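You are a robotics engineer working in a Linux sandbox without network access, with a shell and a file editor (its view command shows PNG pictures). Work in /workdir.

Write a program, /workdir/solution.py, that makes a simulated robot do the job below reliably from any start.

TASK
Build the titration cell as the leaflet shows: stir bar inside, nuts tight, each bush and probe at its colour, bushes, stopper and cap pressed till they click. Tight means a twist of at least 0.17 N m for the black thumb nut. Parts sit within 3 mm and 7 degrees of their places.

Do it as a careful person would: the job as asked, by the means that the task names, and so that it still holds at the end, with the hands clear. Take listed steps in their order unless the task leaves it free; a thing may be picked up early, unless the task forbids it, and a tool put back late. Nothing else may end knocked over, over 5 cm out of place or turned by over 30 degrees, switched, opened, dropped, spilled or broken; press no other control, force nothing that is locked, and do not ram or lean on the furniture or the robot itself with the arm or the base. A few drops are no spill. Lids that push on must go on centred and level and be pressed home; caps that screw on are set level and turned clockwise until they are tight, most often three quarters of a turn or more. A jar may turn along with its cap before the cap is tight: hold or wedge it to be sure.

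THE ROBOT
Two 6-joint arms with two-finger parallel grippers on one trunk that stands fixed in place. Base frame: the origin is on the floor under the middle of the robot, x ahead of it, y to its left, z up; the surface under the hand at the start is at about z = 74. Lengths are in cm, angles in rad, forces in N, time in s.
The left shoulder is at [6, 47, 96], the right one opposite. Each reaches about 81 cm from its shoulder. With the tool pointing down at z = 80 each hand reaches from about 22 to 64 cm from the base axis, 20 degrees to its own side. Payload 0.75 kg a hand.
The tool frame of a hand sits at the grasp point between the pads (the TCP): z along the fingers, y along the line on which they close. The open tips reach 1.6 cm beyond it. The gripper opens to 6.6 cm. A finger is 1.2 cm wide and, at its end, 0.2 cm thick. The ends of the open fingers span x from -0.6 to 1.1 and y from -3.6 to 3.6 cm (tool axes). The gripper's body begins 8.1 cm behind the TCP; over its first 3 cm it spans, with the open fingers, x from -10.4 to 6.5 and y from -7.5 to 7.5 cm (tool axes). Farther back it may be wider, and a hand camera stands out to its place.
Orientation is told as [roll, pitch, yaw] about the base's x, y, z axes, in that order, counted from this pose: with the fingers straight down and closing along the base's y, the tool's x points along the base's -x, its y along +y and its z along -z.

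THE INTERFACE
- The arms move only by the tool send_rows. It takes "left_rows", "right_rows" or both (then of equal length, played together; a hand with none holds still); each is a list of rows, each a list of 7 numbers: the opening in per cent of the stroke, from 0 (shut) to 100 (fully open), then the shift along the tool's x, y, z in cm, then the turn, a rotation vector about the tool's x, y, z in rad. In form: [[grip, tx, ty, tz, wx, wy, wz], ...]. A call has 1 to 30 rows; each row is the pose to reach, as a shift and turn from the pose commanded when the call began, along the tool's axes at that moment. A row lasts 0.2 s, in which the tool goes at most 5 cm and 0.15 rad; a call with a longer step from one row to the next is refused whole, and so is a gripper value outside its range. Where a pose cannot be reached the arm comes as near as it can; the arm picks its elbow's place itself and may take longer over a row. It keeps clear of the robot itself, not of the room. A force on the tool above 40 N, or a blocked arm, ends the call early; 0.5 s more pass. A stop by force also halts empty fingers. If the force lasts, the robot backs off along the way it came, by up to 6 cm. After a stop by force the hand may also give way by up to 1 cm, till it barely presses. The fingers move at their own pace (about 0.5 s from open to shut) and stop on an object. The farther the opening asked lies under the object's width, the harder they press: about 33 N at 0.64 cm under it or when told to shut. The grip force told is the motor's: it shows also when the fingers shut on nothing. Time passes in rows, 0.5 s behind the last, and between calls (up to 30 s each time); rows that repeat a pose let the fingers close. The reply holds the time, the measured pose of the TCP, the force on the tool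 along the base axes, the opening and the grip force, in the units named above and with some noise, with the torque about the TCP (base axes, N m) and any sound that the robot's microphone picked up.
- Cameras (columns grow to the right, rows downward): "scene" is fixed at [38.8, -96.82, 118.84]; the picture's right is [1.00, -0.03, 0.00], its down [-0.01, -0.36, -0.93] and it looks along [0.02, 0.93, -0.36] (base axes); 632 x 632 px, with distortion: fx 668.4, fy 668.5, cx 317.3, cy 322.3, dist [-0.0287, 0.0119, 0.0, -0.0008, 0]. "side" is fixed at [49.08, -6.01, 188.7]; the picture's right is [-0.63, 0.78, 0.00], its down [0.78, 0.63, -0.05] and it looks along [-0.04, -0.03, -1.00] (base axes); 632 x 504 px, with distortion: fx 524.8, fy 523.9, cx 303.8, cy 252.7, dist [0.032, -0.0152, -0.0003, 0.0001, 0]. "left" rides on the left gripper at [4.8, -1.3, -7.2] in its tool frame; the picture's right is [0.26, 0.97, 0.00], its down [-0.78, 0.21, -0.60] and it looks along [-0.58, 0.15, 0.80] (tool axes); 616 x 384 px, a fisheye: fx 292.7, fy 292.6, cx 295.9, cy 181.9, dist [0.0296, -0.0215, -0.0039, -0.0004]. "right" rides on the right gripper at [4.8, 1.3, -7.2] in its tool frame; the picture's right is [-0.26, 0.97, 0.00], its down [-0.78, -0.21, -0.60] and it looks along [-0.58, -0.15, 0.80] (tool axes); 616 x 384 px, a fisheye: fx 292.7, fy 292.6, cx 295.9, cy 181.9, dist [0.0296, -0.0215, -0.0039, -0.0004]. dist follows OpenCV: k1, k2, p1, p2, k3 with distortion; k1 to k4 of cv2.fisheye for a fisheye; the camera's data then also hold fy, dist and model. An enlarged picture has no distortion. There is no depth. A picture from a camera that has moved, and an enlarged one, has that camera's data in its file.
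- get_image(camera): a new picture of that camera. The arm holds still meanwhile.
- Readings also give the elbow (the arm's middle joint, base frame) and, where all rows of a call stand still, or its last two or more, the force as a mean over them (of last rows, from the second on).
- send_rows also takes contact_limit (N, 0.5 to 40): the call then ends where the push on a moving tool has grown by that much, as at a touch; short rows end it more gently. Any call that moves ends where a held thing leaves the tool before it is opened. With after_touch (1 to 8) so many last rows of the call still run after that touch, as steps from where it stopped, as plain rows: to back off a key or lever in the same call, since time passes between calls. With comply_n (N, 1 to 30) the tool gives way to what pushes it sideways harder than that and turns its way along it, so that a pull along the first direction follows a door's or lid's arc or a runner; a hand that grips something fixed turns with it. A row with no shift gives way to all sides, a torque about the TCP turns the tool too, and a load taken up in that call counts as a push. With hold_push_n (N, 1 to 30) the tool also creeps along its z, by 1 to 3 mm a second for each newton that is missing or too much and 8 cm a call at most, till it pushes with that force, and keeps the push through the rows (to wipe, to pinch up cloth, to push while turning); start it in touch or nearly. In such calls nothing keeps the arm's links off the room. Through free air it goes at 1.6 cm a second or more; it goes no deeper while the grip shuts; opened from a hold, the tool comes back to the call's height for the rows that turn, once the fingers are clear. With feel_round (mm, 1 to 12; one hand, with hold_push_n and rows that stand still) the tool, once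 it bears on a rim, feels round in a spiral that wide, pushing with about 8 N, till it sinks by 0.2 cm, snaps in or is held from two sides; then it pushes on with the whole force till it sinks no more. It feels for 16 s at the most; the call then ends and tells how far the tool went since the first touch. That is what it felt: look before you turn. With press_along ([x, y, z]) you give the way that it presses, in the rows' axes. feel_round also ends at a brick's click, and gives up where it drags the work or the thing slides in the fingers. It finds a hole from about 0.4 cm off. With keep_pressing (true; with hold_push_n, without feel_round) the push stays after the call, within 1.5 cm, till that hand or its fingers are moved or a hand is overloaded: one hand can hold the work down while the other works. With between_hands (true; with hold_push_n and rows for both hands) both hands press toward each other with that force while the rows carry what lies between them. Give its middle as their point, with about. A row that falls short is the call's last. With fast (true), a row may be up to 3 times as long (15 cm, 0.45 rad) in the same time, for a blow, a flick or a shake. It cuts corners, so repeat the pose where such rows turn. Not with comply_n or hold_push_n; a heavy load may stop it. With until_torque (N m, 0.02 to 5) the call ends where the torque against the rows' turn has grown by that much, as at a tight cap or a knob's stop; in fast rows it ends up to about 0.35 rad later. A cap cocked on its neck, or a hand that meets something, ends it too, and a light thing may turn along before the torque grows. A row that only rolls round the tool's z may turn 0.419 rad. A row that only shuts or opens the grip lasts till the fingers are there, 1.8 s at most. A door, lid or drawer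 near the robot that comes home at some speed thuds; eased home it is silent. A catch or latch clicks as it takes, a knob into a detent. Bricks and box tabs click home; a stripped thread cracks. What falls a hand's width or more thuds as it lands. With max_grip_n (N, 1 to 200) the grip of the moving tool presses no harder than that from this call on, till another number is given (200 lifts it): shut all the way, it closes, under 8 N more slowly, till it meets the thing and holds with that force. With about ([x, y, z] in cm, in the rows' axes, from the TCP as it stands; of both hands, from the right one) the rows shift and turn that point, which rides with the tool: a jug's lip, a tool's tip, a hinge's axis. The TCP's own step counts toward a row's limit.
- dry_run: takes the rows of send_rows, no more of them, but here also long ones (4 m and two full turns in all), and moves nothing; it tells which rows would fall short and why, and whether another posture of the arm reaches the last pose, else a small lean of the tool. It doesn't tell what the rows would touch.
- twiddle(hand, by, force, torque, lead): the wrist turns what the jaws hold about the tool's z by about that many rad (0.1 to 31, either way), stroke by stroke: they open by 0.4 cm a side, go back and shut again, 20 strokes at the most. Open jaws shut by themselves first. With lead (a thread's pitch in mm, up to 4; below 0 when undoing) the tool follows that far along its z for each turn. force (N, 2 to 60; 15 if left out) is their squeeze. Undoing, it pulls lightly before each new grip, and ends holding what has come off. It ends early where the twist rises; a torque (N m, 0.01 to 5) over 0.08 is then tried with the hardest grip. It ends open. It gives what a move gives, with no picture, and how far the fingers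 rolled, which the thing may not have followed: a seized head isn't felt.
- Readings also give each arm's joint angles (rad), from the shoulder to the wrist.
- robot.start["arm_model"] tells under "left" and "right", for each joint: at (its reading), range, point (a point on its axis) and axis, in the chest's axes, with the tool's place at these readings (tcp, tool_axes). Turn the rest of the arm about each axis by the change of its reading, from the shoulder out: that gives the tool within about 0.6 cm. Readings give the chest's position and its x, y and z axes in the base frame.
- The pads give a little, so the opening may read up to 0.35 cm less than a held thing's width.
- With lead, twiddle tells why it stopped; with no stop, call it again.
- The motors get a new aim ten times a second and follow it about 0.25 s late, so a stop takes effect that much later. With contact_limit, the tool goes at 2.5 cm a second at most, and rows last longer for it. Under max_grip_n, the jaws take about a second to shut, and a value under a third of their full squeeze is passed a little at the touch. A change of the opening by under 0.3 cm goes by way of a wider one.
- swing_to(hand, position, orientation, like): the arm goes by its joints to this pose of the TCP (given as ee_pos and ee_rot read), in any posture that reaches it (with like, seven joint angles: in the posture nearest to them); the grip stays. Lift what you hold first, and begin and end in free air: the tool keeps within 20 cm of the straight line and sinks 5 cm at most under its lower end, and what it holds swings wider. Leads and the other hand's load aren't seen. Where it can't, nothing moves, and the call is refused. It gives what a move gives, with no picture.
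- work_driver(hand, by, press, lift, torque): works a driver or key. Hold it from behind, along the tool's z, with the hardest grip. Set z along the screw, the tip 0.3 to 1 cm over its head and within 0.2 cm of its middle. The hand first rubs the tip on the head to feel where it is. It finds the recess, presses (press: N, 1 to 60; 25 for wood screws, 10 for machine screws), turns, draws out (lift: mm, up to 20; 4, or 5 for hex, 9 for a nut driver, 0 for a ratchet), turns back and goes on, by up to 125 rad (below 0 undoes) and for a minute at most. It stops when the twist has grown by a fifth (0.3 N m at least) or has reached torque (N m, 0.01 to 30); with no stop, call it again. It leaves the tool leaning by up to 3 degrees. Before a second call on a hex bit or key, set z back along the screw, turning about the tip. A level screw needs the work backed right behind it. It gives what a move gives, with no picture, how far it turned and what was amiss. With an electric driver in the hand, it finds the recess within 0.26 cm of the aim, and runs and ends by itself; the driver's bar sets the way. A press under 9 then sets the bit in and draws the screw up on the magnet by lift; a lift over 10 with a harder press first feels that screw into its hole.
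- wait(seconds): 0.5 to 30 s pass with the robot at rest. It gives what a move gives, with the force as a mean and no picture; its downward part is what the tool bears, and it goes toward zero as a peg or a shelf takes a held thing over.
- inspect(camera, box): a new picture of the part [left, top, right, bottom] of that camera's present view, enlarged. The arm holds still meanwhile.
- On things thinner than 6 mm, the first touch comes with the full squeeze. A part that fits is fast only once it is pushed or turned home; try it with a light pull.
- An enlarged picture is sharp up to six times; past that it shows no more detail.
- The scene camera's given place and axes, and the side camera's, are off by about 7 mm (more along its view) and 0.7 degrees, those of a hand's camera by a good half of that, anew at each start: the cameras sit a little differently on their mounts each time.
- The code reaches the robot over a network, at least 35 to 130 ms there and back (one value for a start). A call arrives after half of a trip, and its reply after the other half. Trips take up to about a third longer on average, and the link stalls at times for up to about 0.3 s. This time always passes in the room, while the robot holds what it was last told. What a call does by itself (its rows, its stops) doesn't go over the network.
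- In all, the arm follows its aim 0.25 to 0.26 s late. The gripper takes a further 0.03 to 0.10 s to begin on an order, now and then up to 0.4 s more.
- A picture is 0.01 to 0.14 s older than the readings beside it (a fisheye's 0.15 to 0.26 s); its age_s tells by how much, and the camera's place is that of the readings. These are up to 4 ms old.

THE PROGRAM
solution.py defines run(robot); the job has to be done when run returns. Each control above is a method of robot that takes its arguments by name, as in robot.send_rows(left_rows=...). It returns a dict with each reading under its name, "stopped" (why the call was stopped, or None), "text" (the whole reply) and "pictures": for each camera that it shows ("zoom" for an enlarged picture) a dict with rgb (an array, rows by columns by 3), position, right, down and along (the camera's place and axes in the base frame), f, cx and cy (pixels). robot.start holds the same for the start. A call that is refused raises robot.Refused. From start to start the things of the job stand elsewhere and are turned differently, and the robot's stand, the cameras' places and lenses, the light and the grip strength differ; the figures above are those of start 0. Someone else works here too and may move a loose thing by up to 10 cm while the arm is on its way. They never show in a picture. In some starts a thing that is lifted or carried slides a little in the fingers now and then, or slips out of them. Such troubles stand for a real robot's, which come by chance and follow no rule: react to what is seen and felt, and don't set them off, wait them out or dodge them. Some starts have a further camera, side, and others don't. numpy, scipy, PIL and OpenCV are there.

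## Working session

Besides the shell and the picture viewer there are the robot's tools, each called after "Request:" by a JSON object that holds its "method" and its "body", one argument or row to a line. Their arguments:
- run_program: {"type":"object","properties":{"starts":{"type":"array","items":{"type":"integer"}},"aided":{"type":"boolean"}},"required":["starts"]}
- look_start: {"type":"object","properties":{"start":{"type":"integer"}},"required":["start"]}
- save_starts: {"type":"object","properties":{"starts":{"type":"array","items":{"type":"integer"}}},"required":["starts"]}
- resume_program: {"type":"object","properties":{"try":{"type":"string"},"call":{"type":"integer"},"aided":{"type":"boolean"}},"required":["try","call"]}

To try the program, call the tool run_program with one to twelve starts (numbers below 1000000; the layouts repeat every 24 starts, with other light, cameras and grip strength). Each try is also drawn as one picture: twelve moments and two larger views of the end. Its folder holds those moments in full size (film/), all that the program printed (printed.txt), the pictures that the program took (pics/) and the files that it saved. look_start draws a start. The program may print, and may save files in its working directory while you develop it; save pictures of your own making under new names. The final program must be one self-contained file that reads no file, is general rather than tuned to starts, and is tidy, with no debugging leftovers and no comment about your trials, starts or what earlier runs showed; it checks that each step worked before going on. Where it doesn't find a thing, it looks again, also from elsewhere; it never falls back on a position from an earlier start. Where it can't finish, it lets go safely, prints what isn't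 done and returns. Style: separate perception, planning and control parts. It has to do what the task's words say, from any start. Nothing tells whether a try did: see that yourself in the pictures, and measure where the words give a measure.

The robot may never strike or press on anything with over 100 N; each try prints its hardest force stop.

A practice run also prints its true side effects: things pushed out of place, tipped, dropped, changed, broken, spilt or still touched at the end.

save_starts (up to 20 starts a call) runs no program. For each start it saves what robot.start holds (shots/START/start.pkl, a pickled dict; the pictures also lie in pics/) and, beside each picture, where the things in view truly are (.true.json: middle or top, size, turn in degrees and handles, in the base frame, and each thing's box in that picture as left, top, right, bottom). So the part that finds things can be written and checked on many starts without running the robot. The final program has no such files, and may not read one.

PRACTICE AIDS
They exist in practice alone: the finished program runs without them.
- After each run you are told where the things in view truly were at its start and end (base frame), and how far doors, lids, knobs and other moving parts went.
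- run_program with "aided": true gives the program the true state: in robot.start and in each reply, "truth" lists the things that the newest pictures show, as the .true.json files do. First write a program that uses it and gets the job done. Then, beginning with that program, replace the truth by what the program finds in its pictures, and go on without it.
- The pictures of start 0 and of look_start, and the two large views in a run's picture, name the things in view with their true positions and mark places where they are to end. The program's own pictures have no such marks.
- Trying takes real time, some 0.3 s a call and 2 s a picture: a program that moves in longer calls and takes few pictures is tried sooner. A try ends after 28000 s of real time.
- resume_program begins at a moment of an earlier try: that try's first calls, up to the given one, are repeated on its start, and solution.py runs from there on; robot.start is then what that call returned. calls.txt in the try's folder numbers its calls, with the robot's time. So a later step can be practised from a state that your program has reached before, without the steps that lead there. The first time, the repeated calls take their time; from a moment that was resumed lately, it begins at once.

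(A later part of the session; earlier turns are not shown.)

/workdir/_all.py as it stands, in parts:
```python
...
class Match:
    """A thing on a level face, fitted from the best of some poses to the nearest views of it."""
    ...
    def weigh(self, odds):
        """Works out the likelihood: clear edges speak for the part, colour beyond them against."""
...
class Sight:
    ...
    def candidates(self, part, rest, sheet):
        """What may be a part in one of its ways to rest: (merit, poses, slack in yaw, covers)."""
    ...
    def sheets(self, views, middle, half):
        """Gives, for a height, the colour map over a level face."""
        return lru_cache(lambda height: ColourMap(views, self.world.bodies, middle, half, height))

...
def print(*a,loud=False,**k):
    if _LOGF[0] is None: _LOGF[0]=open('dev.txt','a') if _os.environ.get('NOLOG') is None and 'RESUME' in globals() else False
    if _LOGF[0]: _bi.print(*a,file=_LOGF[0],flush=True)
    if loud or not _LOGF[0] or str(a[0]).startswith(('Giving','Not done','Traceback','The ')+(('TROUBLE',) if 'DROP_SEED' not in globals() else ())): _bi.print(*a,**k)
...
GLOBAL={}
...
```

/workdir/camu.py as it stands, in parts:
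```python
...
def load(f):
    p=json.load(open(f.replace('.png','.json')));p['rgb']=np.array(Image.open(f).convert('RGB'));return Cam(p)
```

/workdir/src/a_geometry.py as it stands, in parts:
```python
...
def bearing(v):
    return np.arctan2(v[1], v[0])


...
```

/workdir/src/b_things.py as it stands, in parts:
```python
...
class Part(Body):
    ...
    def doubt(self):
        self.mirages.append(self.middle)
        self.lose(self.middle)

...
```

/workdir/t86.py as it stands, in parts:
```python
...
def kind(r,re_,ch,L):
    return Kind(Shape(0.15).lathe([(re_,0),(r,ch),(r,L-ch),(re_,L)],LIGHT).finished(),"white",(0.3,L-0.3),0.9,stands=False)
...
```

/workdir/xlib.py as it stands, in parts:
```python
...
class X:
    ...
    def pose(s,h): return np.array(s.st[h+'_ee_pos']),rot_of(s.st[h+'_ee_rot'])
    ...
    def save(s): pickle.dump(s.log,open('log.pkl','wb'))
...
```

```bash
cd /workdir && export OMP_NUM_THREADS=1 && cp bak/solution_final_048.py solution.py; for s in 287 270; do echo == $s; grep -v "match" runs/053_start$s/dev.txt | cut -c1-170 | head -40; done; echo == 265; grep -A28 "SET red" runs/053_start265/dev.txt | cut -c1-150; echo == 276; grep -A16 "SET red" runs/053_start276/dev.txt | cut -c1-150; echo == 284; grep -A12 "SET green" runs/053_start284/dev.txt | cut -c1-150
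```

```text
== 287
cell 0.85 [44.33  0.37 74.  ]
[59] t=153 cpu=28 survey
  spot#1 stopper 1.0
   grip 1.44 [-0.059  0.117  0.032 -0.008 -0.005 -0.006]
REFUSED swing_to it found no way there; nothing moved
REFUSED swing_to it found no way there; nothing moved
REFUSED swing_to it found no way there; nothing moved
REFUSED swing_to it found no way there; nothing moved
REFUSED swing_to it found no way there; nothing moved
REFUSED swing_to it found no way there; nothing moved
REFUSED swing_to it found no way there; nothing moved
REFUSED swing_to it found no way there; nothing moved
REFUSED swing_to it found no way there; nothing moved
REFUSED send_rows row 14 steps farther than a row can; nothing moved
setup trouble row 14 steps farther than a row can; nothing moved
SET stopper parallel [([27.6, -22.7, 95.0], 89)] block [ 28.13 -16.83]
Traceback (most recent call last):
  File "solution.py", line 2731, in run
    try: main(job)
         ~~~~^^^^^
  File "solution.py", line 2809, in main
    part.lose(block.pose.p+d*4)
                           ^
UnboundLocalError: cannot access local variable 'd' where it is not associated with a value

end 75 t=205 11:49:48
== 270
cell 0.77 [48.75 -8.26 74.  ]
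[59] t=139 cpu=29 survey
  spot#1 stopper 0.0
   grip 0.02 [ 0.08  -0.022  0.067 -0.004  0.009  0.003]
setup trouble the fingers missed the stopper
SET stopper pointing [([36.2, -40.5, 74.8], 90)] block [ 32.9 -26.8]
Traceback (most recent call last):
  File "solution.py", line 2731, in run
    try: main(job)
         ~~~~^^^^^
  File "solution.py", line 2809, in main
    part.lose(block.pose.p+d*4)
                           ^
UnboundLocalError: cannot access local variable 'd' where it is not associated with a value

end 70 t=167 11:49:47
== 265
SET red bush parallel [([43.8, -18.2, 74.9], 90)] block [ 43.07 -21.81]
  finding red bush [ 43.03 -17.81]
    match red bush 0.63@43.8,-18.0,75.0 0.56@43.6,-18.1,75.1 0.55@43.9,-18.0,75.1
  finding red bush [43.07 -7.86]
    match red bush 0.62@43.8,-18.1,75.0 0.59@43.6,-18.0,75.1 0.39@43.7,-18.1,75.1
  finding red bush [ 46.07 -31.86]
    match red bush 0.51@43.5,-18.1,75.1 0.45@43.7,-18.0,75.0 0.38@44.1,-18.1,75.1
    match red bush 0.39@42.3,-19.2,77.2
  finding red bush [ 63.07 -31.86]
  finding red bush [46.07 17.14]
  finding red bush [61.07 17.14]
  found [ 43.84 -18.03  74.99] gap 0.6
leg red bush [('right', 15, np.float64(2.7))]
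  spot#4 red bush 0.6
TROUBLE the red bush is not where it was
Trying again: the red bush is not where it was
  finding red bush [ 43.84 -18.03]
    match red bush 0.50@43.8,-18.0,75.0 0.47@43.6,-18.1,75.1 0.41@43.7,-17.9,75.1
  finding red bush [43.07 -7.86]
    match red bush 0.46@43.8,-18.1,75.0 0.44@43.6,-18.0,75.1
  finding red bush [ 46.07 -31.86]
    match red bush 0.58@43.6,-18.2,75.1 0.42@43.8,-18.0,75.0
  finding red bush [ 63.07 -31.86]
  finding red bush [46.07 17.14]
  finding red bush [61.07 17.14]
  found [ 43.56 -18.16  75.1 ] gap 0.7
leg red bush [('right', 20, np.float64(2.5)), ('left', 28, np.float64(2.7))]
  spot#5 red bush 0.24
TROUBLE the red bush is not where it was
== 276
SET red bush pointing [([38.3, -20.4, 74.9], 90)] block [ 38.2  -16.52]
  finding red bush [ 38.28 -20.52]
    match red bush 0.55@38.5,-20.2,75.1 0.51@38.4,-20.0,75.0 0.40@38.6,-20.1,75.1
  finding red bush [ 41.03 -26.41]
    match red bush 0.62@38.5,-20.3,75.1 0.60@38.4,-20.1,75.0 0.48@38.6,-20.1,75.1
  finding red bush [38.03 -2.41]
    match red bush 0.44@36.2,-18.5,77.3 0.38@37.0,-18.6,77.2
  finding red bush [ 58.03 -26.41]
  finding red bush [41.03 22.59]
  finding red bush [56.03 22.59]
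  found [ 38.48 -20.29  75.1 ] gap 0.8
leg red bush [('right', 20, np.float64(2.6)), ('left', 20, np.float64(2.5))]
  spot#3 red bush 0.3
TROUBLE the red bush is not where it was
Trying again: the red bush is not where it was
  finding red bush [ 38.48 -20.29]
    match red bush 0.42@38.4,-20.0,75.0 0.41@38.5,-20.2,75.1
== 284
SET green bush pointing [([38.7, -19.0, 74.9], 90)] block [ 38.2  -21.81]
  finding green bush [ 38.16 -17.81]
    match green bush 0.50@38.9,-18.9,75.1 0.41@38.8,-19.0,75.0 0.37@38.8,-18.8,75.1
  finding green bush [38.  -7.7]
    match green bush 0.50@38.8,-19.0,75.0 0.45@38.8,-18.8,75.1
  finding green bush [ 41.  -31.7]
    match green bush 0.53@38.8,-19.1,75.1 0.36@38.6,-18.9,75.1
  finding green bush [ 58.  -31.7]
  finding green bush [41.  17.3]
  finding green bush [56.  17.3]
  found [ 38.83 -19.06  75.1 ] gap -0.3
leg green bush [('right', 28, np.float64(3.9)), ('left', 28, np.float64(2.4))]
  spot#6 green bush 0.42
```

```bash
cd /workdir && cat src/d_vision.py
```

```text
# ======================================================================================
# Perception: pictures, and fitting shapes to their edges
# ======================================================================================

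FISHEYE_RIM = 1.05
FAINTEST_STEP, CLEAR_STEP = 3.0, 16.0
# For each colour: the middle and half width of its hues in degrees, and its least saturation.
HUE_RANGES = {"red": (-1, 11, 0.42), "orange": (24, 13, 0.3), "yellow": (51, 13, 0.4),
              "green": (135, 25, 0.25), "blue": (222, 14, 0.42), "purple": (293, 25, 0.18)}


def lens_forward(model, dist, rays):
    """Rays in a camera's axes to distorted coordinates at unit focal length."""
    if model == "fisheye":
        across = np.hypot(rays[..., 0], rays[..., 1]) + 1e-12
        angle = np.minimum(np.arctan2(across, rays[..., 2]), 1.35)
        bent = angle * np.polyval([*dist[::-1], 1.0], angle ** 2)
        return rays[..., :2] * (bent / across)[..., None]
    xy = rays[..., :2] / np.maximum(rays[..., 2:], 1e-3)
    if dist is None:
        return xy
    k1, k2, p1, p2, k3 = dist
    x, y = xy[..., 0], xy[..., 1]
    r2 = np.minimum(x * x + y * y, 2.0)
    gain = 1 + r2 * (k1 + r2 * (k2 + r2 * k3))
    return np.stack([x * gain + 2 * p1 * x * y + p2 * (r2 + 2 * x * x),
                     y * gain + p1 * (r2 + 2 * y * y) + 2 * p2 * x * y], -1)


class View:
    """A picture with its lens. told is the camera's pose by the robot, pose the best known.

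    rig lists the bodies that ride with the camera, in its frame, and others the other arm's.
    """

    def __init__(self, picture):
        axes = np.array([picture[k] for k in ("right", "down", "along")], float).T
        self.told = Pose(picture["position"], Rotation.from_matrix(axes).as_matrix())
        self.pose = self.told
        self.focal = np.array([picture["f"], picture.get("fy", picture["f"])], float)
        self.centre = np.array([picture["cx"], picture["cy"]], float)
        self.model = picture.get("model")
        self.dist = None if picture.get("dist") is None else np.array(picture["dist"], float)
        self.rgb = np.asarray(picture["rgb"], np.uint8)
        self.size = np.array(self.rgb.shape[1::-1])
        self.blurs, self.rig, self.others = {}, [], []

    def at(self, pose):
        view = copy.copy(self)
        view.pose = pose
        return view

    def blurred(self, sigma):
        if sigma not in self.blurs:
            self.blurs[sigma] = cv2.GaussianBlur(self.rgb, (0, 0), sigma)
        return self.blurs[sigma]

    @cached_property
    def masks(self):
        """For each colour, the pixels that have it."""
        value, low = self.rgb.max(-1), self.rgb.min(-1)
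        plain = (low > 50) & (value < 245) & (low > 0.78 * value)
        grey = np.median(self.rgb[plain], axis=0) if plain.any() else np.full(3, 128.0)
        balanced = (self.blurred(0.6) / grey).astype(np.float32)
        hue, saturation, value = cv2.split(cv2.cvtColor(balanced, cv2.COLOR_RGB2HSV))
        masks = {colour: (np.abs((hue - middle + 180) % 360 - 180) < half)
                 & (saturation > least) & (value > 0.2)
                 for colour, (middle, half, least) in HUE_RANGES.items()}
        coarse = np.clip(np.where(value < 0.6, 1.0, value)[::4, ::4] * 100, 0, 255)
        around = cv2.resize(cv2.medianBlur(coarse.astype(np.uint8), 31), tuple(self.size)) / 100
        masks["black"] = (value < 0.72 * around) & (saturation < 0.3)
        masks["white"] = (value > 1.1 * around) & (saturation < 0.15)
        return masks

    def project(self, points):
        rays = (np.asarray(points) - self.pose.p) @ self.pose.R
        return lens_forward(self.model, self.dist, rays) * self.focal + self.centre

    def contains(self, pixels, margin=3.0):
        inside = ((pixels > margin) & (pixels < self.size - 1 - margin)).all(-1)
        if self.model == "fisheye":
            inside &= np.linalg.norm((pixels - self.centre) / self.focal, axis=-1) < FISHEYE_RIM
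        return inside

    def shows(self, points, covers):
        """Which of the points are in the picture and behind none of the covers."""
        shown = self.contains(self.project(points))
        for cover in [*(b.at(self.pose @ b.pose) for b in self.rig), *self.others, *covers]:
            if shown.any():
                shown[shown] = ~cover.hides(self.pose.p, points[shown], cover.shape.halo)
        return shown

    def scale(self, points):
        """Pixels per cm at these points."""
        return self.focal[0] / np.linalg.norm(np.asarray(points) - self.pose.p, axis=-1)

    def slopes(self, points):
        """Pixels, and how they change as the points move: n x 2 and n x 2 x 3."""
        pixels = self.project(points)
        moved = self.project(points[:, None] + 1e-4 * np.eye(3))
        return pixels, (moved - pixels[:, None]).transpose(0, 2, 1) / 1e-4

    def sample(self, pixels, sigma=0.6):
        flat = np.asarray(pixels, np.float32).reshape(-1, pixels.shape[-2], 2)
        colours = cv2.remap(self.blurred(sigma), flat, None, cv2.INTER_LINEAR,
                            borderMode=cv2.BORDER_REPLICATE)
        return colours.reshape(*pixels.shape[:-1], 3).astype(np.float32)


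class Edges:
    """The edges that a body should show in a view, and where the picture has them."""

    def __init__(self, view, body, covers, most=500):
        self.view, self.body = view, body
        point, tangent, first, second, look, crease = body.shape.edges.transpose(1, 0, 2)
        toward = unit(body.pose.inverse()(view.pose.p) - point)
        facing = (first * toward).sum(1), (second * toward).sum(1)
        is_outline = (facing[0] > 0) != (facing[1] > 0)
        is_crease = (facing[0] > 0.08) & (facing[1] > 0.08)
        contrast = np.where(is_outline[:, None], look, crease * is_crease[:, None])
        outward = np.where(is_outline[:, None], first + second, second - first)
        keep = np.flatnonzero(np.abs(contrast).sum(1) > 0)
        keep = keep[~body.hides(view.pose.p, body.pose(point[keep]), -0.03)]
        keep = keep[view.shows(body.pose(point[keep]), [c for c in covers if c.name != body.name])]
        keep = keep[::len(keep) // most + 1]
        self.local, self.contrast, self.is_outline = point[keep], contrast[keep], is_outline[keep]
        self.pixels, slopes = view.slopes(body.pose(self.local))
        along = unit(np.einsum("nij,nj->ni", slopes, tangent[keep] @ body.pose.R.T))
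        across = along[:, ::-1] * [1, -1]
        side = np.einsum("ni,nij,nj->n", across, slopes, outward[keep] @ body.pose.R.T)
        self.along, self.across = along, across * np.sign(side)[:, None]
        self.found = self.pixels.copy()
        self.weight, self.offset = np.zeros((2, len(keep)))

    def __len__(self):
        return len(self.local)

    def steps(self, colour_steps):
        """How strongly colour steps (outside to inside) agree with the expected contrast."""
        contrast = self.contrast.reshape(len(self), *[1] * (colour_steps.ndim - 2), 3)
        either = np.linalg.norm(colour_steps, axis=-1) * 0.5
        return np.where(contrast[..., 0] == EITHER[0], either, (colour_steps * contrast).sum(-1))

    def search(self, reach):
        """Looks for each edge up to reach pixels to either side of where it should be."""
        if not len(self):
            return self
        pitch = 0.5 if reach < 6 else 1.0
        half = int(reach / pitch) + 3
        offsets = np.arange(-half, half + 1) * pitch
        line = self.pixels[:, None] + self.across[:, None] * offsets[:, None]
        sigma = 0.6 if reach < 6 else 1.0
        colours = sum(self.view.sample(line + s * self.along[:, None], sigma)
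                      for s in (-1.2, 0.0, 1.2)) / 3
        span = round(1 / pitch)
        strength = self.steps(colours[:, :-2 * span] - colours[:, 2 * span:])
        offsets = offsets[span:-span]
        inner = strength[:, 1:-1]
        peak = (inner >= strength[:, :-2]) & (inner > strength[:, 2:]) & (inner > FAINTEST_STEP)
        merit = peak * np.sqrt(np.clip(inner, 0, 90)) * np.exp(-(offsets[1:-1] / reach) ** 2)
        rows, best = np.arange(len(self)), merit.argmax(1)
        a, b, c = (strength[rows, best + k] for k in range(3))
        fraction = np.clip(0.5 * (a - c) / np.minimum(a - 2 * b + c, -1e-6), -0.5, 0.5)
        self.offset = offsets[best + 1] + fraction * pitch
        self.found = self.pixels + self.across * self.offset[:, None]
        self.weight = (merit[rows, best] > 0) * np.clip(b / CLEAR_STEP, 0.0, 1.0)
        return self

    def hits(self):
        """Which of the edges the picture shows just where they should be."""
        tolerance = 0.9 + 0.035 * self.view.scale(self.body.middle)
        self.search(tolerance + 1.0)
        return (self.weight > 0) & (np.abs(self.offset) < tolerance)

    def spill(self, colour):
        """The share of the outline, all sides counting alike, beyond which a colour goes on."""
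        across = self.across[self.is_outline]
        if len(across) < 8:
            return 0.3
        margin = 1.0 + 0.08 * self.view.scale(self.body.middle)
        beyond = self.pixels[self.is_outline] + across * margin
        columns, rows = np.clip(beyond.round().astype(int), 0, self.view.size - 1).T
        return np.average(self.view.masks[colour][rows, columns],
                          weights=1 / np.exp(4 * across @ across.T).sum(1))

    def score(self, pixels, sigma):
        """How well the edges match at other pixels (n x trials x 2), for each trial."""
        def step(direction):
            reach = direction[:, None] * 1.3 * sigma
            return self.steps(self.view.sample(pixels - reach, sigma)
                              - self.view.sample(pixels + reach, sigma))

        across, along = step(self.across), np.abs(step(self.along))
        match = (across - along * (across > 0)) / (np.abs(across) + along + 0.3 * CLEAR_STEP)
        return (match * self.view.contains(pixels)).sum(0)


class Unknown:
    """The pose of a view or body, to be estimated under a Gaussian prior along the base axes."""

    def __init__(self, holder, deviations, prior=None):
        self.holder, self.prior = holder, prior or holder.pose
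        self.root = np.diag(1 / np.array(deviations, float))
        self.covariance = np.diag(deviations) ** 2

    @property
    def pose(self):
        return self.holder.pose


def spread(shift, turn):
    return [*np.broadcast_to(shift, 3), *np.broadcast_to(turn, 3)]


def fit(views, bodies, covers, unknowns, reach, ties=()):
    """Moves the unknowns till the bodies' edges lie on those in the pictures.

    covers are the things that may hide them; reach is the first search range in cm.
    A tie (a, b, expected, deviations) holds unknown b near a pose expected in the frame of a.
    """
    count = 6 * len(unknowns)
    for stage in (1.0, 0.5, 0.2, 0.0, 0.0):
        found = []
        for view, body in itertools.product(views, bodies):
            edges = Edges(view, body, covers)
            if len(edges):
                scale = np.median(view.scale(body.pose(edges.local)))
                pixels = float(np.clip(stage * reach * scale, 2.0 + 0.02 * scale, 40.0))
                found.append((edges.search(pixels), pixels, 0.7 + 0.008 * scale))
        for _ in range(3):
            normal, pull = np.zeros((count, count)), np.zeros(count)

            def add(rows, misses):
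                normal[:] += rows.T @ rows
                pull[:] += rows.T @ misses

            for k, unknown in enumerate(unknowns):
                rows = np.zeros((6, count))
                rows[:, 6 * k:6 * k + 6] = unknown.root
                add(rows, unknown.root @ unknown.pose.twist_to(unknown.prior))
            for tie in ties:
                add(*tie_rows(tie, unknowns))
            for edges, pixels, noise in found:
                add(*edge_rows(edges, unknowns, max(0.5 * noise, 0.2 * pixels), noise))
            step = np.linalg.solve(normal, pull)
            for k, unknown in enumerate(unknowns):
                unknown.holder.pose = unknown.pose.nudged(step[6 * k:6 * k + 6])
    covariance = np.linalg.inv(normal)
    for k, unknown in enumerate(unknowns):
        unknown.covariance = covariance[6 * k:6 * k + 6, 6 * k:6 * k + 6]


def edge_rows(edges, unknowns, softness, noise):
    points = edges.body.pose(edges.local)
    pixels, slopes = edges.view.slopes(points)
    miss = ((edges.found - pixels) * edges.across).sum(1)
    gradient = np.einsum("ni,nij->nj", edges.across, slopes)
    rows = np.zeros((len(edges), 6 * len(unknowns)))
    for k, unknown in enumerate(unknowns):
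        sign = (unknown.holder is edges.body) - (unknown.holder is edges.view)
        if sign:
            rows[:, 6 * k:6 * k + 6] = sign * np.c_[gradient,
                                                    np.cross(points - unknown.pose.p, gradient)]
    root = np.sqrt(edges.weight / (1 + (miss / softness) ** 2)) / max(noise, 2 * softness)
    return rows * root[:, None], miss * root


def tie_rows(tie, unknowns):
    a, b, expected, deviations = tie
    root = np.diag(1 / np.array(deviations, float))
    rows = np.zeros((6, 6 * len(unknowns)))
    i, j = 6 * unknowns.index(a), 6 * unknowns.index(b)
    rows[:, i:i + 6], rows[:, j:j + 6] = -root @ lever(b.pose.p - a.pose.p), root
    return rows, root @ b.pose.twist_to(a.pose @ expected)


def support(views, bodies, covers, least=12):
    """The share of the expected edges that the pictures show; 0 if too few are in view."""
    hits = np.concatenate([Edges(view, body, covers).hits()
                           for view, body in itertools.product(views, bodies)])
    return float(hits.mean()) if len(hits) >= least else 0.0


def in_sight(view, bodies, covers, least=40):
    """Whether a view should show enough of some bodies' edges to be located by them."""
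    return sum(len(Edges(view, body, covers)) for body in bodies) >= least


def best_move(views, bodies, covers, twists, about, grain):
    """Of many small moves of the bodies, the one after which their edges match best.

    The twists turn about a point and lie about grain cm apart at the bodies.
    Returns that twist and the mean score of the edges.
    """
    turns = Rotation.from_rotvec(twists[:, 3:]).as_matrix()
    total, count = np.zeros(len(twists)), 0
    for view, body in itertools.product(views, bodies):
        edges = Edges(view, body, covers, 120)
        if len(edges):
            sigma = float(np.clip(round(grain * view.scale(body.middle) / 1.5), 1, 6))
            moved = np.einsum("tij,nj->nti", turns, body.pose(edges.local) - about)
            total += edges.score(view.project(moved + about + twists[:, :3]), sigma)
            count += len(edges)
    merit = total * (1 - 0.1 * (twists ** 2).sum(1) / ((twists ** 2).sum(1).max() + 1e-9))
    best = int(np.argmax(merit))
    return twists[best], total[best] / max(count, 40)


def sweep(views, body, covers, ways, size, about):
    """Moves a body along three twists, its far end by up to size, to where its edges match best."""
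    reach = np.linalg.norm(body.pose(body.shape.hull.corners) - about, axis=1).max()
    twists = grid(*[span(size, size / 5)] * 3) @ ways * spread(1.0, 1 / max(reach, 2.5))
    twist, _ = best_move(views, [body], covers, twists, about, size / 5)
    body.pose = body.pose.turned(rot_exp(twist[3:]), about).shifted(twist[:3])


def aim_camera(view, bodies, covers, angle):
    """Turns a view's pose, by up to an angle, to where the bodies' edges match best."""
    distance = np.linalg.norm(bodies[0].middle - view.pose.p)
    for size in (angle, angle / 4):
        turns = grid(*[span(size, size / 8)] * 2, span(size, size / 4)) @ view.pose.R.T
        twist, _ = best_move([view], bodies, covers, np.c_[0 * turns, turns], view.pose.p,
                             distance * size / 8)
        view.pose = view.pose.nudged(-twist)
```

```bash
cd /workdir && export OMP_NUM_THREADS=1 && python3 - <<'EOF'
from PIL import Image
fs=['runs/053_start270/dbg_001.jpg','runs/053_start265/dbg_004.jpg','runs/053_start276/dbg_003.jpg','runs/053_start284/dbg_006.jpg','runs/053_start279/dbg_004.jpg','runs/053_start279/dbg_005.jpg']
ims=[Image.open(f) for f in fs];print([i.size for i in ims])
M=Image.new('RGB',(1500,1000))
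for k,i in enumerate(ims): M.paste(i.resize((500,500)),(k%3*500,k//3*500))
M.save('v/a.png')
EOF
```

```text
[(616, 616), (616, 616), (616, 616), (616, 616), (616, 616), (616, 616)]
```

View /workdir/v/a.png

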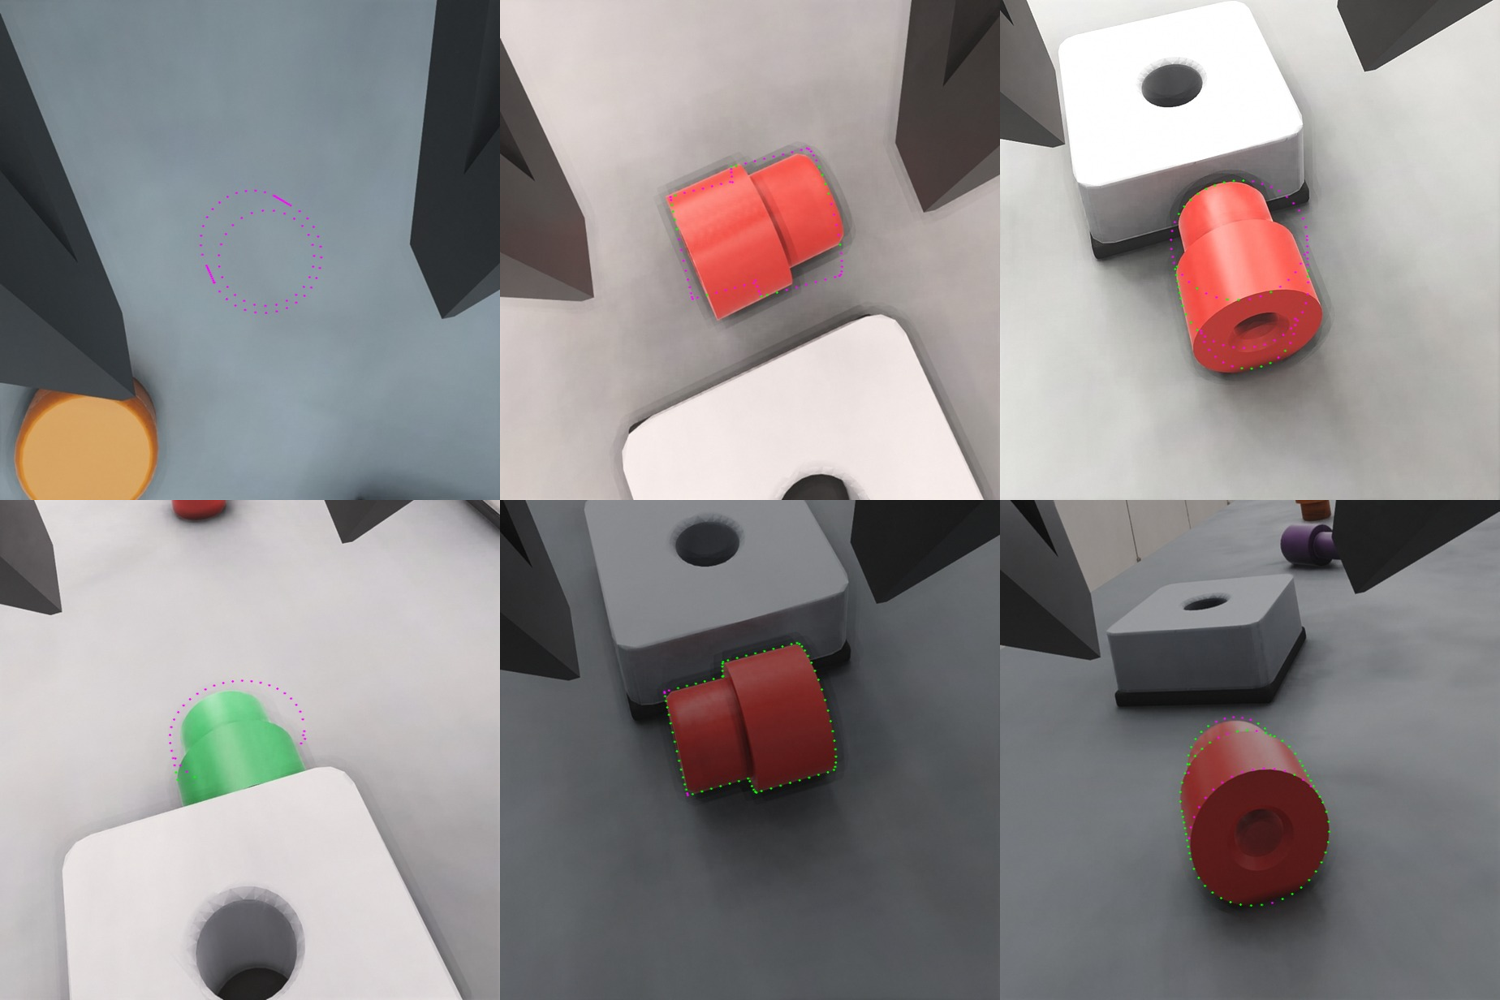

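```bash
cd /workdir && export OMP_NUM_THREADS=1 && cat > t101.py <<'EOF'
from dev import *
L=pickle.load(open('runs/053_start287/log.pkl','rb'))
for e in L[60:]:
    if 'refused' in e: print(e['n'],e['name'],e['refused'][:60]);continue
    b=e['before']['right'];print(e['n'],e['name'],e['where'][-4:],np.array(e['r'].get('right_joint angles',[])),np.array(e['r'].get('right_ee_pos',[])))
# rotvec differences in accepted calls
worst=0
for f in glob.glob('runs/05[13]_*/log.pkl')+glob.glob('runs/04[0-3]_*/log.pkl'):
    for e in pickle.load(open(f,'rb')):
        if e['name']=='send_rows' and 'kw' in e:
            r=np.array(e['kw'].get('left_rows') or e['kw']['right_rows']);d=np.linalg.norm(np.diff(np.vstack([np.zeros(7),r])[:,4:],axis=0),axis=1).max()
            if d>worst: worst=d;print('accepted',f,e['n'],round(d,4),e['where'][-4:])
EOF
python3 t101.py; cat runs/0[3-5]*/dev.txt | grep "spot#" | awk '{n=$2; for(i=3;i<NF;i++) n=n" "$i; print $NF, n}' | sort -n | awk '{b=int($1*20)/20; c[b]++; if($1<0.8&&$1>0.3) s=s" "$1":"$2"_"$3} END{for(k in c) print k,c[k]; print s}' | sort -n
```

```text
61 send_rows ['cross', 'track', 'send', '__call__'] [0.62 0.49 0.   2.05 1.19 0.74 0.85] [ 31.78 -13.14  80.1 ]
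62 send_rows ['main', 'open_to', 'send', '__call__'] [0.62 0.49 0.   2.05 1.19 0.74 0.85] [ 31.9  -13.16  80.08]
63 inspect ['main', 'spot', 'zoom', '__call__'] [] []
64 send_rows ['glide', 'track', 'send', '__call__'] [0.62 0.59 0.   2.04 1.29 0.71 0.72] [ 31.83 -13.03  76.64]
65 send_rows ['settle', 'track', 'send', '__call__'] [0.62 0.59 0.   2.04 1.29 0.73 0.72] [ 31.58 -12.98  76.75]
66 send_rows ['grasp', 'shut', 'send', '__call__'] [0.62 0.59 0.   2.04 1.28 0.73 0.73] [ 31.52 -13.03  76.71]
67 send_rows ['glide', 'track', 'send', '__call__'] [0.62 0.49 0.   2.05 1.19 0.76 0.86] [ 31.47 -13.1   80.09]
68 send_rows ['cross', 'track', 'send', '__call__'] [0.62 0.25 0.   2.   0.95 0.89 1.2 ] [ 31.48 -13.23  89.61]
68 swing_to it found no way there; nothing moved
68 swing_to it found no way there; nothing moved
69 swing_to ['swing', '<genexpr>', 'swing', '__call__'] [0.61 0.31 0.   1.92 0.02 0.25 1.  ] [ 47.5  -17.75  88.38]
69 swing_to it found no way there; nothing moved
70 send_rows ['cross', 'track', 'send', '__call__'] [0.61 0.26 0.   1.87 0.01 0.36 1.  ] [ 47.65 -17.69  91.83]
70 swing_to it found no way there; nothing moved
70 swing_to it found no way there; nothing moved
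70 swing_to it found no way there; nothing moved
71 send_rows ['cross', 'track', 'send', '__call__'] [0.61 0.21 0.   1.84 0.01 0.43 1.  ] [ 47.62 -17.68  94.24]
71 swing_to it found no way there; nothing moved
71 swing_to it found no way there; nothing moved
71 swing_to it found no way there; nothing moved
72 send_rows ['cross', 'track', 'send', '__call__'] [0.61 0.18 0.   1.8  0.01 0.51 1.  ] [ 47.71 -17.68  96.69]
73 swing_to ['travel', 'cross', 'swing', '__call__'] [ 0.58  0.39  0.    1.59  0.41  1.87 -2.65] [ 28.78 -22.98  95.99]
73 send_rows row 14 steps farther than a row can; nothing moved
74 wait ['run', 'main', 'take_stock', '__call__'] [ 0.58  0.39  0.    1.58  0.41  1.87 -2.65] [ 28.8  -22.97  96.01]
75 get_image ['<module>', 'run', 'main', 'truth'] [] []
accepted runs/053_start265/log.pkl 3 0.0078 ['cross', 'track', 'send', '__call__']
accepted runs/053_start265/log.pkl 5 0.0159 ['cross', 'track', 'send', '__call__']
accepted runs/053_start265/log.pkl 8 0.0263 ['cross', 'track', 'send', '__call__']
accepted runs/053_start265/log.pkl 20 0.0323 ['cross', 'track', 'send', '__call__']
accepted runs/053_start265/log.pkl 108 0.0383 ['glide', 'track', 'send', '__call__']
accepted runs/053_start265/log.pkl 169 0.0489 ['cross', 'track', 'send', '__call__']
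accepted runs/051_start284/log.pkl 248 0.0521 ['glide', 'track', 'send', '__call__']
accepted runs/051_start284/log.pkl 273 0.1255 ['glide', 'track', 'send', '__call__']
accepted runs/051_start284/log.pkl 275 0.1301 ['glide', 'track', 'send', '__call__']
accepted runs/051_start284/log.pkl 277 0.1359 ['glide', 'track', 'send', '__call__']
accepted runs/051_start284/log.pkl 325 0.1374 ['glide', 'track', 'send', '__call__']
accepted runs/051_start284/log.pkl 329 0.1374 ['glide', 'track', 'send', '__call__']
accepted runs/051_start281/log.pkl 400 0.1401 ['glide', 'track', 'send', '__call__']
0 14
0.05 1
0.1 1
0.2 2
0.25 2
0.3 4
 0.31:red_bush 0.32:red_bush 0.33:red_bush 0.37:orange_bush 0.38:red_bush 0.38:stir_bar 0.42:green_bush 0.43:orange_bush 0.45:stir_bar 0.47:stir_bar 0.48:stir_bar 0.5:stir_bar 0.5:stir_bar 0.52:stir_bar 0.52:stir_bar 0.53:stir_bar 0.53:stir_bar 0.53:stir_bar 0.55:stir_bar 0.55:stir_bar 0.55:stir_bar 0.56:stir_bar 0.56:stir_bar 0.56:stir_bar 0.57:red_bush 0.57:stir_bar 0.58:stir_bar 0.58:stir_bar 0.58:stir_bar 0.58:stir_bar 0.6:red_bush 0.61:stir_bar 0.61:stir_bar 0.62:stir_bar 0.62:stir_bar 0.64:stir_bar 0.64:stir_bar 0.64:stir_bar 0.64:stir_bar 0.65:red_probe 0.66:stir_bar 0.66:stir_bar 0.66:stir_bar 0.66:stir_bar 0.67:stir_bar 0.69:stir_bar 0.7:cap_ 0.7:red_probe 0.7:stir_bar 0.7:stir_bar 0.7:stir_bar 0.72:stir_bar 0.72:stir_bar 0.73:red_probe 0.73:red_probe 0.73:stir_bar 0.73:stir_bar 0.74:green_probe 0.75:cap_ 0.75:stir_bar 0.76:red_bush 0.76:red_probe 0.77:blue_bush 0.78:blue_bush 0.78:cap_ 0.78:cap_ 0.78:red_probe 0.78:right_thumb 0.78:stir_bar 0.78:stir_bar 0.78:stir_bar 0.78:stir_bar 0.79:left_thumb 0.79:red_probe 0.79:right_thumb 0.79:right_thumb 0.79:right_thumb 0.79:stopper_
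0.35 3
0.4 2
0.45 3
0.5 7
0.55 12
0.6 9
0.65 7
0.7 12
0.75 20
0.8 71
0.85 228
0.9 175
0.95 305
1 130
```

```bash
cd /workdir && export OMP_NUM_THREADS=1 && grep "spot#" runs/0[3-5]*/dev.txt | awk '$NF<0.76 && $NF>0.3 {print $1,$3,$4,$NF}' | awk '{c[$1" "$2]=c[$1" "$2]" "$NF} END{for(k in c) print k,c[k]}' | sort; cat > t102.py <<'EOF'
from dev import *
GLOBAL['quiet']=1
# per-heading likelihoods of a lying bush
for run,true in (('265',(43.8,-18.2,-88)),('276',(38.3,-20.4,0)),('284',(38.7,-19,180)),('279',(32.7,-10.1,0))):
    n=0
    for f in sorted(glob.glob(f'runs/053_start{run}/find_*.bin')):
        job=load(f);part,place=job.sought
        if 'bush' not in part.name: continue
        n+=1
        if n>3: break
        S=job.sight;sheet=S.sheets(job.views,place,(16.,16.))
        for rest in part.kind.rests:
            for merit,guesses,slack,covers in itertools.islice(S.candidates(part,rest,sheet),1):
                out=[]
                for g in [guesses]+([[g] for g in guesses] if len(guesses)>1 else []):
                    m=Match(part,g,job.views,slack,job.world.bodies);m.weigh(0.3*merit-job.world.doubt(part,m.body,rest))
                    out.append('%.2f/%.2f@%d'%(m.likelihood,m.share,np.degrees(bearing(m.body.pose.axis))))
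                print(run,f[-8:-4],rest[:4],len(m.views),'%.2f'%merit,*out)
EOF
python3 t102.py
```

```text
runs/031_start16/dev.txt: green  0.74
runs/031_start22/dev.txt: stir  0.57 0.53 0.5 0.45 0.52 0.38 0.48 0.47
runs/032_start30/dev.txt: stir  0.7
runs/032_start31/dev.txt: red  0.73
runs/032_start33/dev.txt: stir  0.72
runs/032_start36/dev.txt: stir  0.72
runs/032_start37/dev.txt: stir  0.75
runs/032_start38/dev.txt: stir  0.7
runs/032_start40/dev.txt: stir  0.73
runs/032_start41/dev.txt: stir  0.66
runs/032_start42/dev.txt: red  0.7
runs/035_start29/dev.txt: stir  0.56 0.55 0.56 0.55 0.55 0.67
runs/035_start32/dev.txt: red  0.38 0.33
runs/035_start32/dev.txt: stir  0.69 0.66
runs/035_start34/dev.txt: cap  0.7
runs/035_start34/dev.txt: stir  0.62 0.58 0.53 0.61
runs/035_start39/dev.txt: stir  0.64
runs/035_start43/dev.txt: red  0.31 0.32
runs/035_start43/dev.txt: stir  0.73
runs/035_start44/dev.txt: cap  0.75
runs/035_start44/dev.txt: red  0.65 0.73
runs/035_start44/dev.txt: stir  0.61 0.58 0.66 0.62 0.53 0.66 0.64
runs/035_start45/dev.txt: stir  0.58 0.5 0.7
runs/035_start47/dev.txt: orange  0.43 0.37
runs/035_start47/dev.txt: stir  0.64 0.64 0.56 0.58 0.52
runs/053_start265/dev.txt: red  0.6
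runs/053_start276/dev.txt: red  0.57
runs/053_start284/dev.txt: green  0.42
265 0149 upri 3 0.87 0.56/0.53@12
265 0149 lyin 3 0.88 0.63/0.63@-9 0.63/0.63@-9 0.38/0.41@44 0.26/0.36@83 0.68/0.65@175 0.74/0.71@-179 0.71/0.68@-175 0.16/0.26@-65 0.24/0.32@-40
265 0149 over 3 0.88 0.55/0.59@133
265 0158 upri 2 0.87 0.59/0.57@94
265 0158 lyin 2 0.88 0.62/0.62@-14 0.62/0.62@-14 0.27/0.39@70 0.21/0.37@94 0.50/0.51@169 0.73/0.72@-178 0.24/0.36@-150 0.53/0.55@-73 0.62/0.62@-15
265 0158 over 2 0.88 0.39/0.49@-82
265 0167 upri 1 0.85 0.51/0.51@-95
265 0167 lyin 2 0.88 0.45/0.56@-7 0.45/0.56@-7 0.44/0.57@54 0.46/0.56@89 0.46/0.49@161 0.69/0.73@-176 0.64/0.70@-172 0.16/0.34@-100 0.22/0.33@-46
265 0167 over 2 0.88 0.38/0.40@126
276 0149 upri 3 0.86 0.55/0.52@-39
276 0149 lyin 3 0.94 0.51/0.51@94 0.48/0.48@12 0.57/0.56@72 0.51/0.51@94 0.43/0.43@111 0.26/0.35@-168 0.26/0.38@-105 0.78/0.73@-89 -0.10/0.39@-62
276 0149 over 3 0.94 0.40/0.44@-1
276 0158 upri 3 0.87 0.62/0.57@-112
276 0158 lyin 3 0.91 0.60/0.57@100 0.34/0.39@-1 0.61/0.58@73 0.60/0.57@100 0.53/0.56@108 0.26/0.38@163 -0.05/0.47@-115 -0.08/0.44@-80 -0.11/0.41@-64
276 0158 over 3 0.91 0.48/0.52@-4
284 0211 upri 3 0.85 0.50/0.43@143
284 0211 lyin 3 0.91 0.41/0.82@-91 0.53/0.49@13 0.50/0.49@18 0.03/0.54@86 0.33/0.38@122 -0.08/0.34@158 0.20/0.25@-115 0.41/0.82@-91 0.76/0.79@-89
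284 0211 over 3 0.91 0.37/0.40@-31
284 0220 upri 2 0.91 0.45/0.47@-148
284 0220 lyin 2 0.88 0.50/0.85@-90 0.02/0.45@14 0.19/0.29@47 -0.18/0.39@70 -0.12/0.47@110 0.27/0.37@-173 -0.24/0.39@-111 0.50/0.85@-90 -0.07/0.41@-31
284 0220 over 2 0.88 0.11/0.26@36
284 0229 upri 2 0.70 0.53/0.47@136
284 0229 lyin 2 0.78 0.22/0.57@76 0.52/0.49@-6 0.25/0.62@27 0.22/0.57@76 0.38/0.40@125 0.35/0.37@172 0.45/0.43@-147 0.37/0.34@-106 -0.28/0.26@-56
284 0229 over 2 0.78 0.36/0.46@3
279 0144 upri 3 0.89 0.48/0.49@-26
279 0144 lyin 3 0.93 1.00/0.94@-1 1.00/0.94@-1 0.60/0.56@15 0.41/0.47@96 0.33/0.41@132 0.39/0.48@175 0.27/0.34@-150 0.04/0.53@-104 0.34/0.43@-44
279 0144 over 3 0.93 0.35/0.42@116
```

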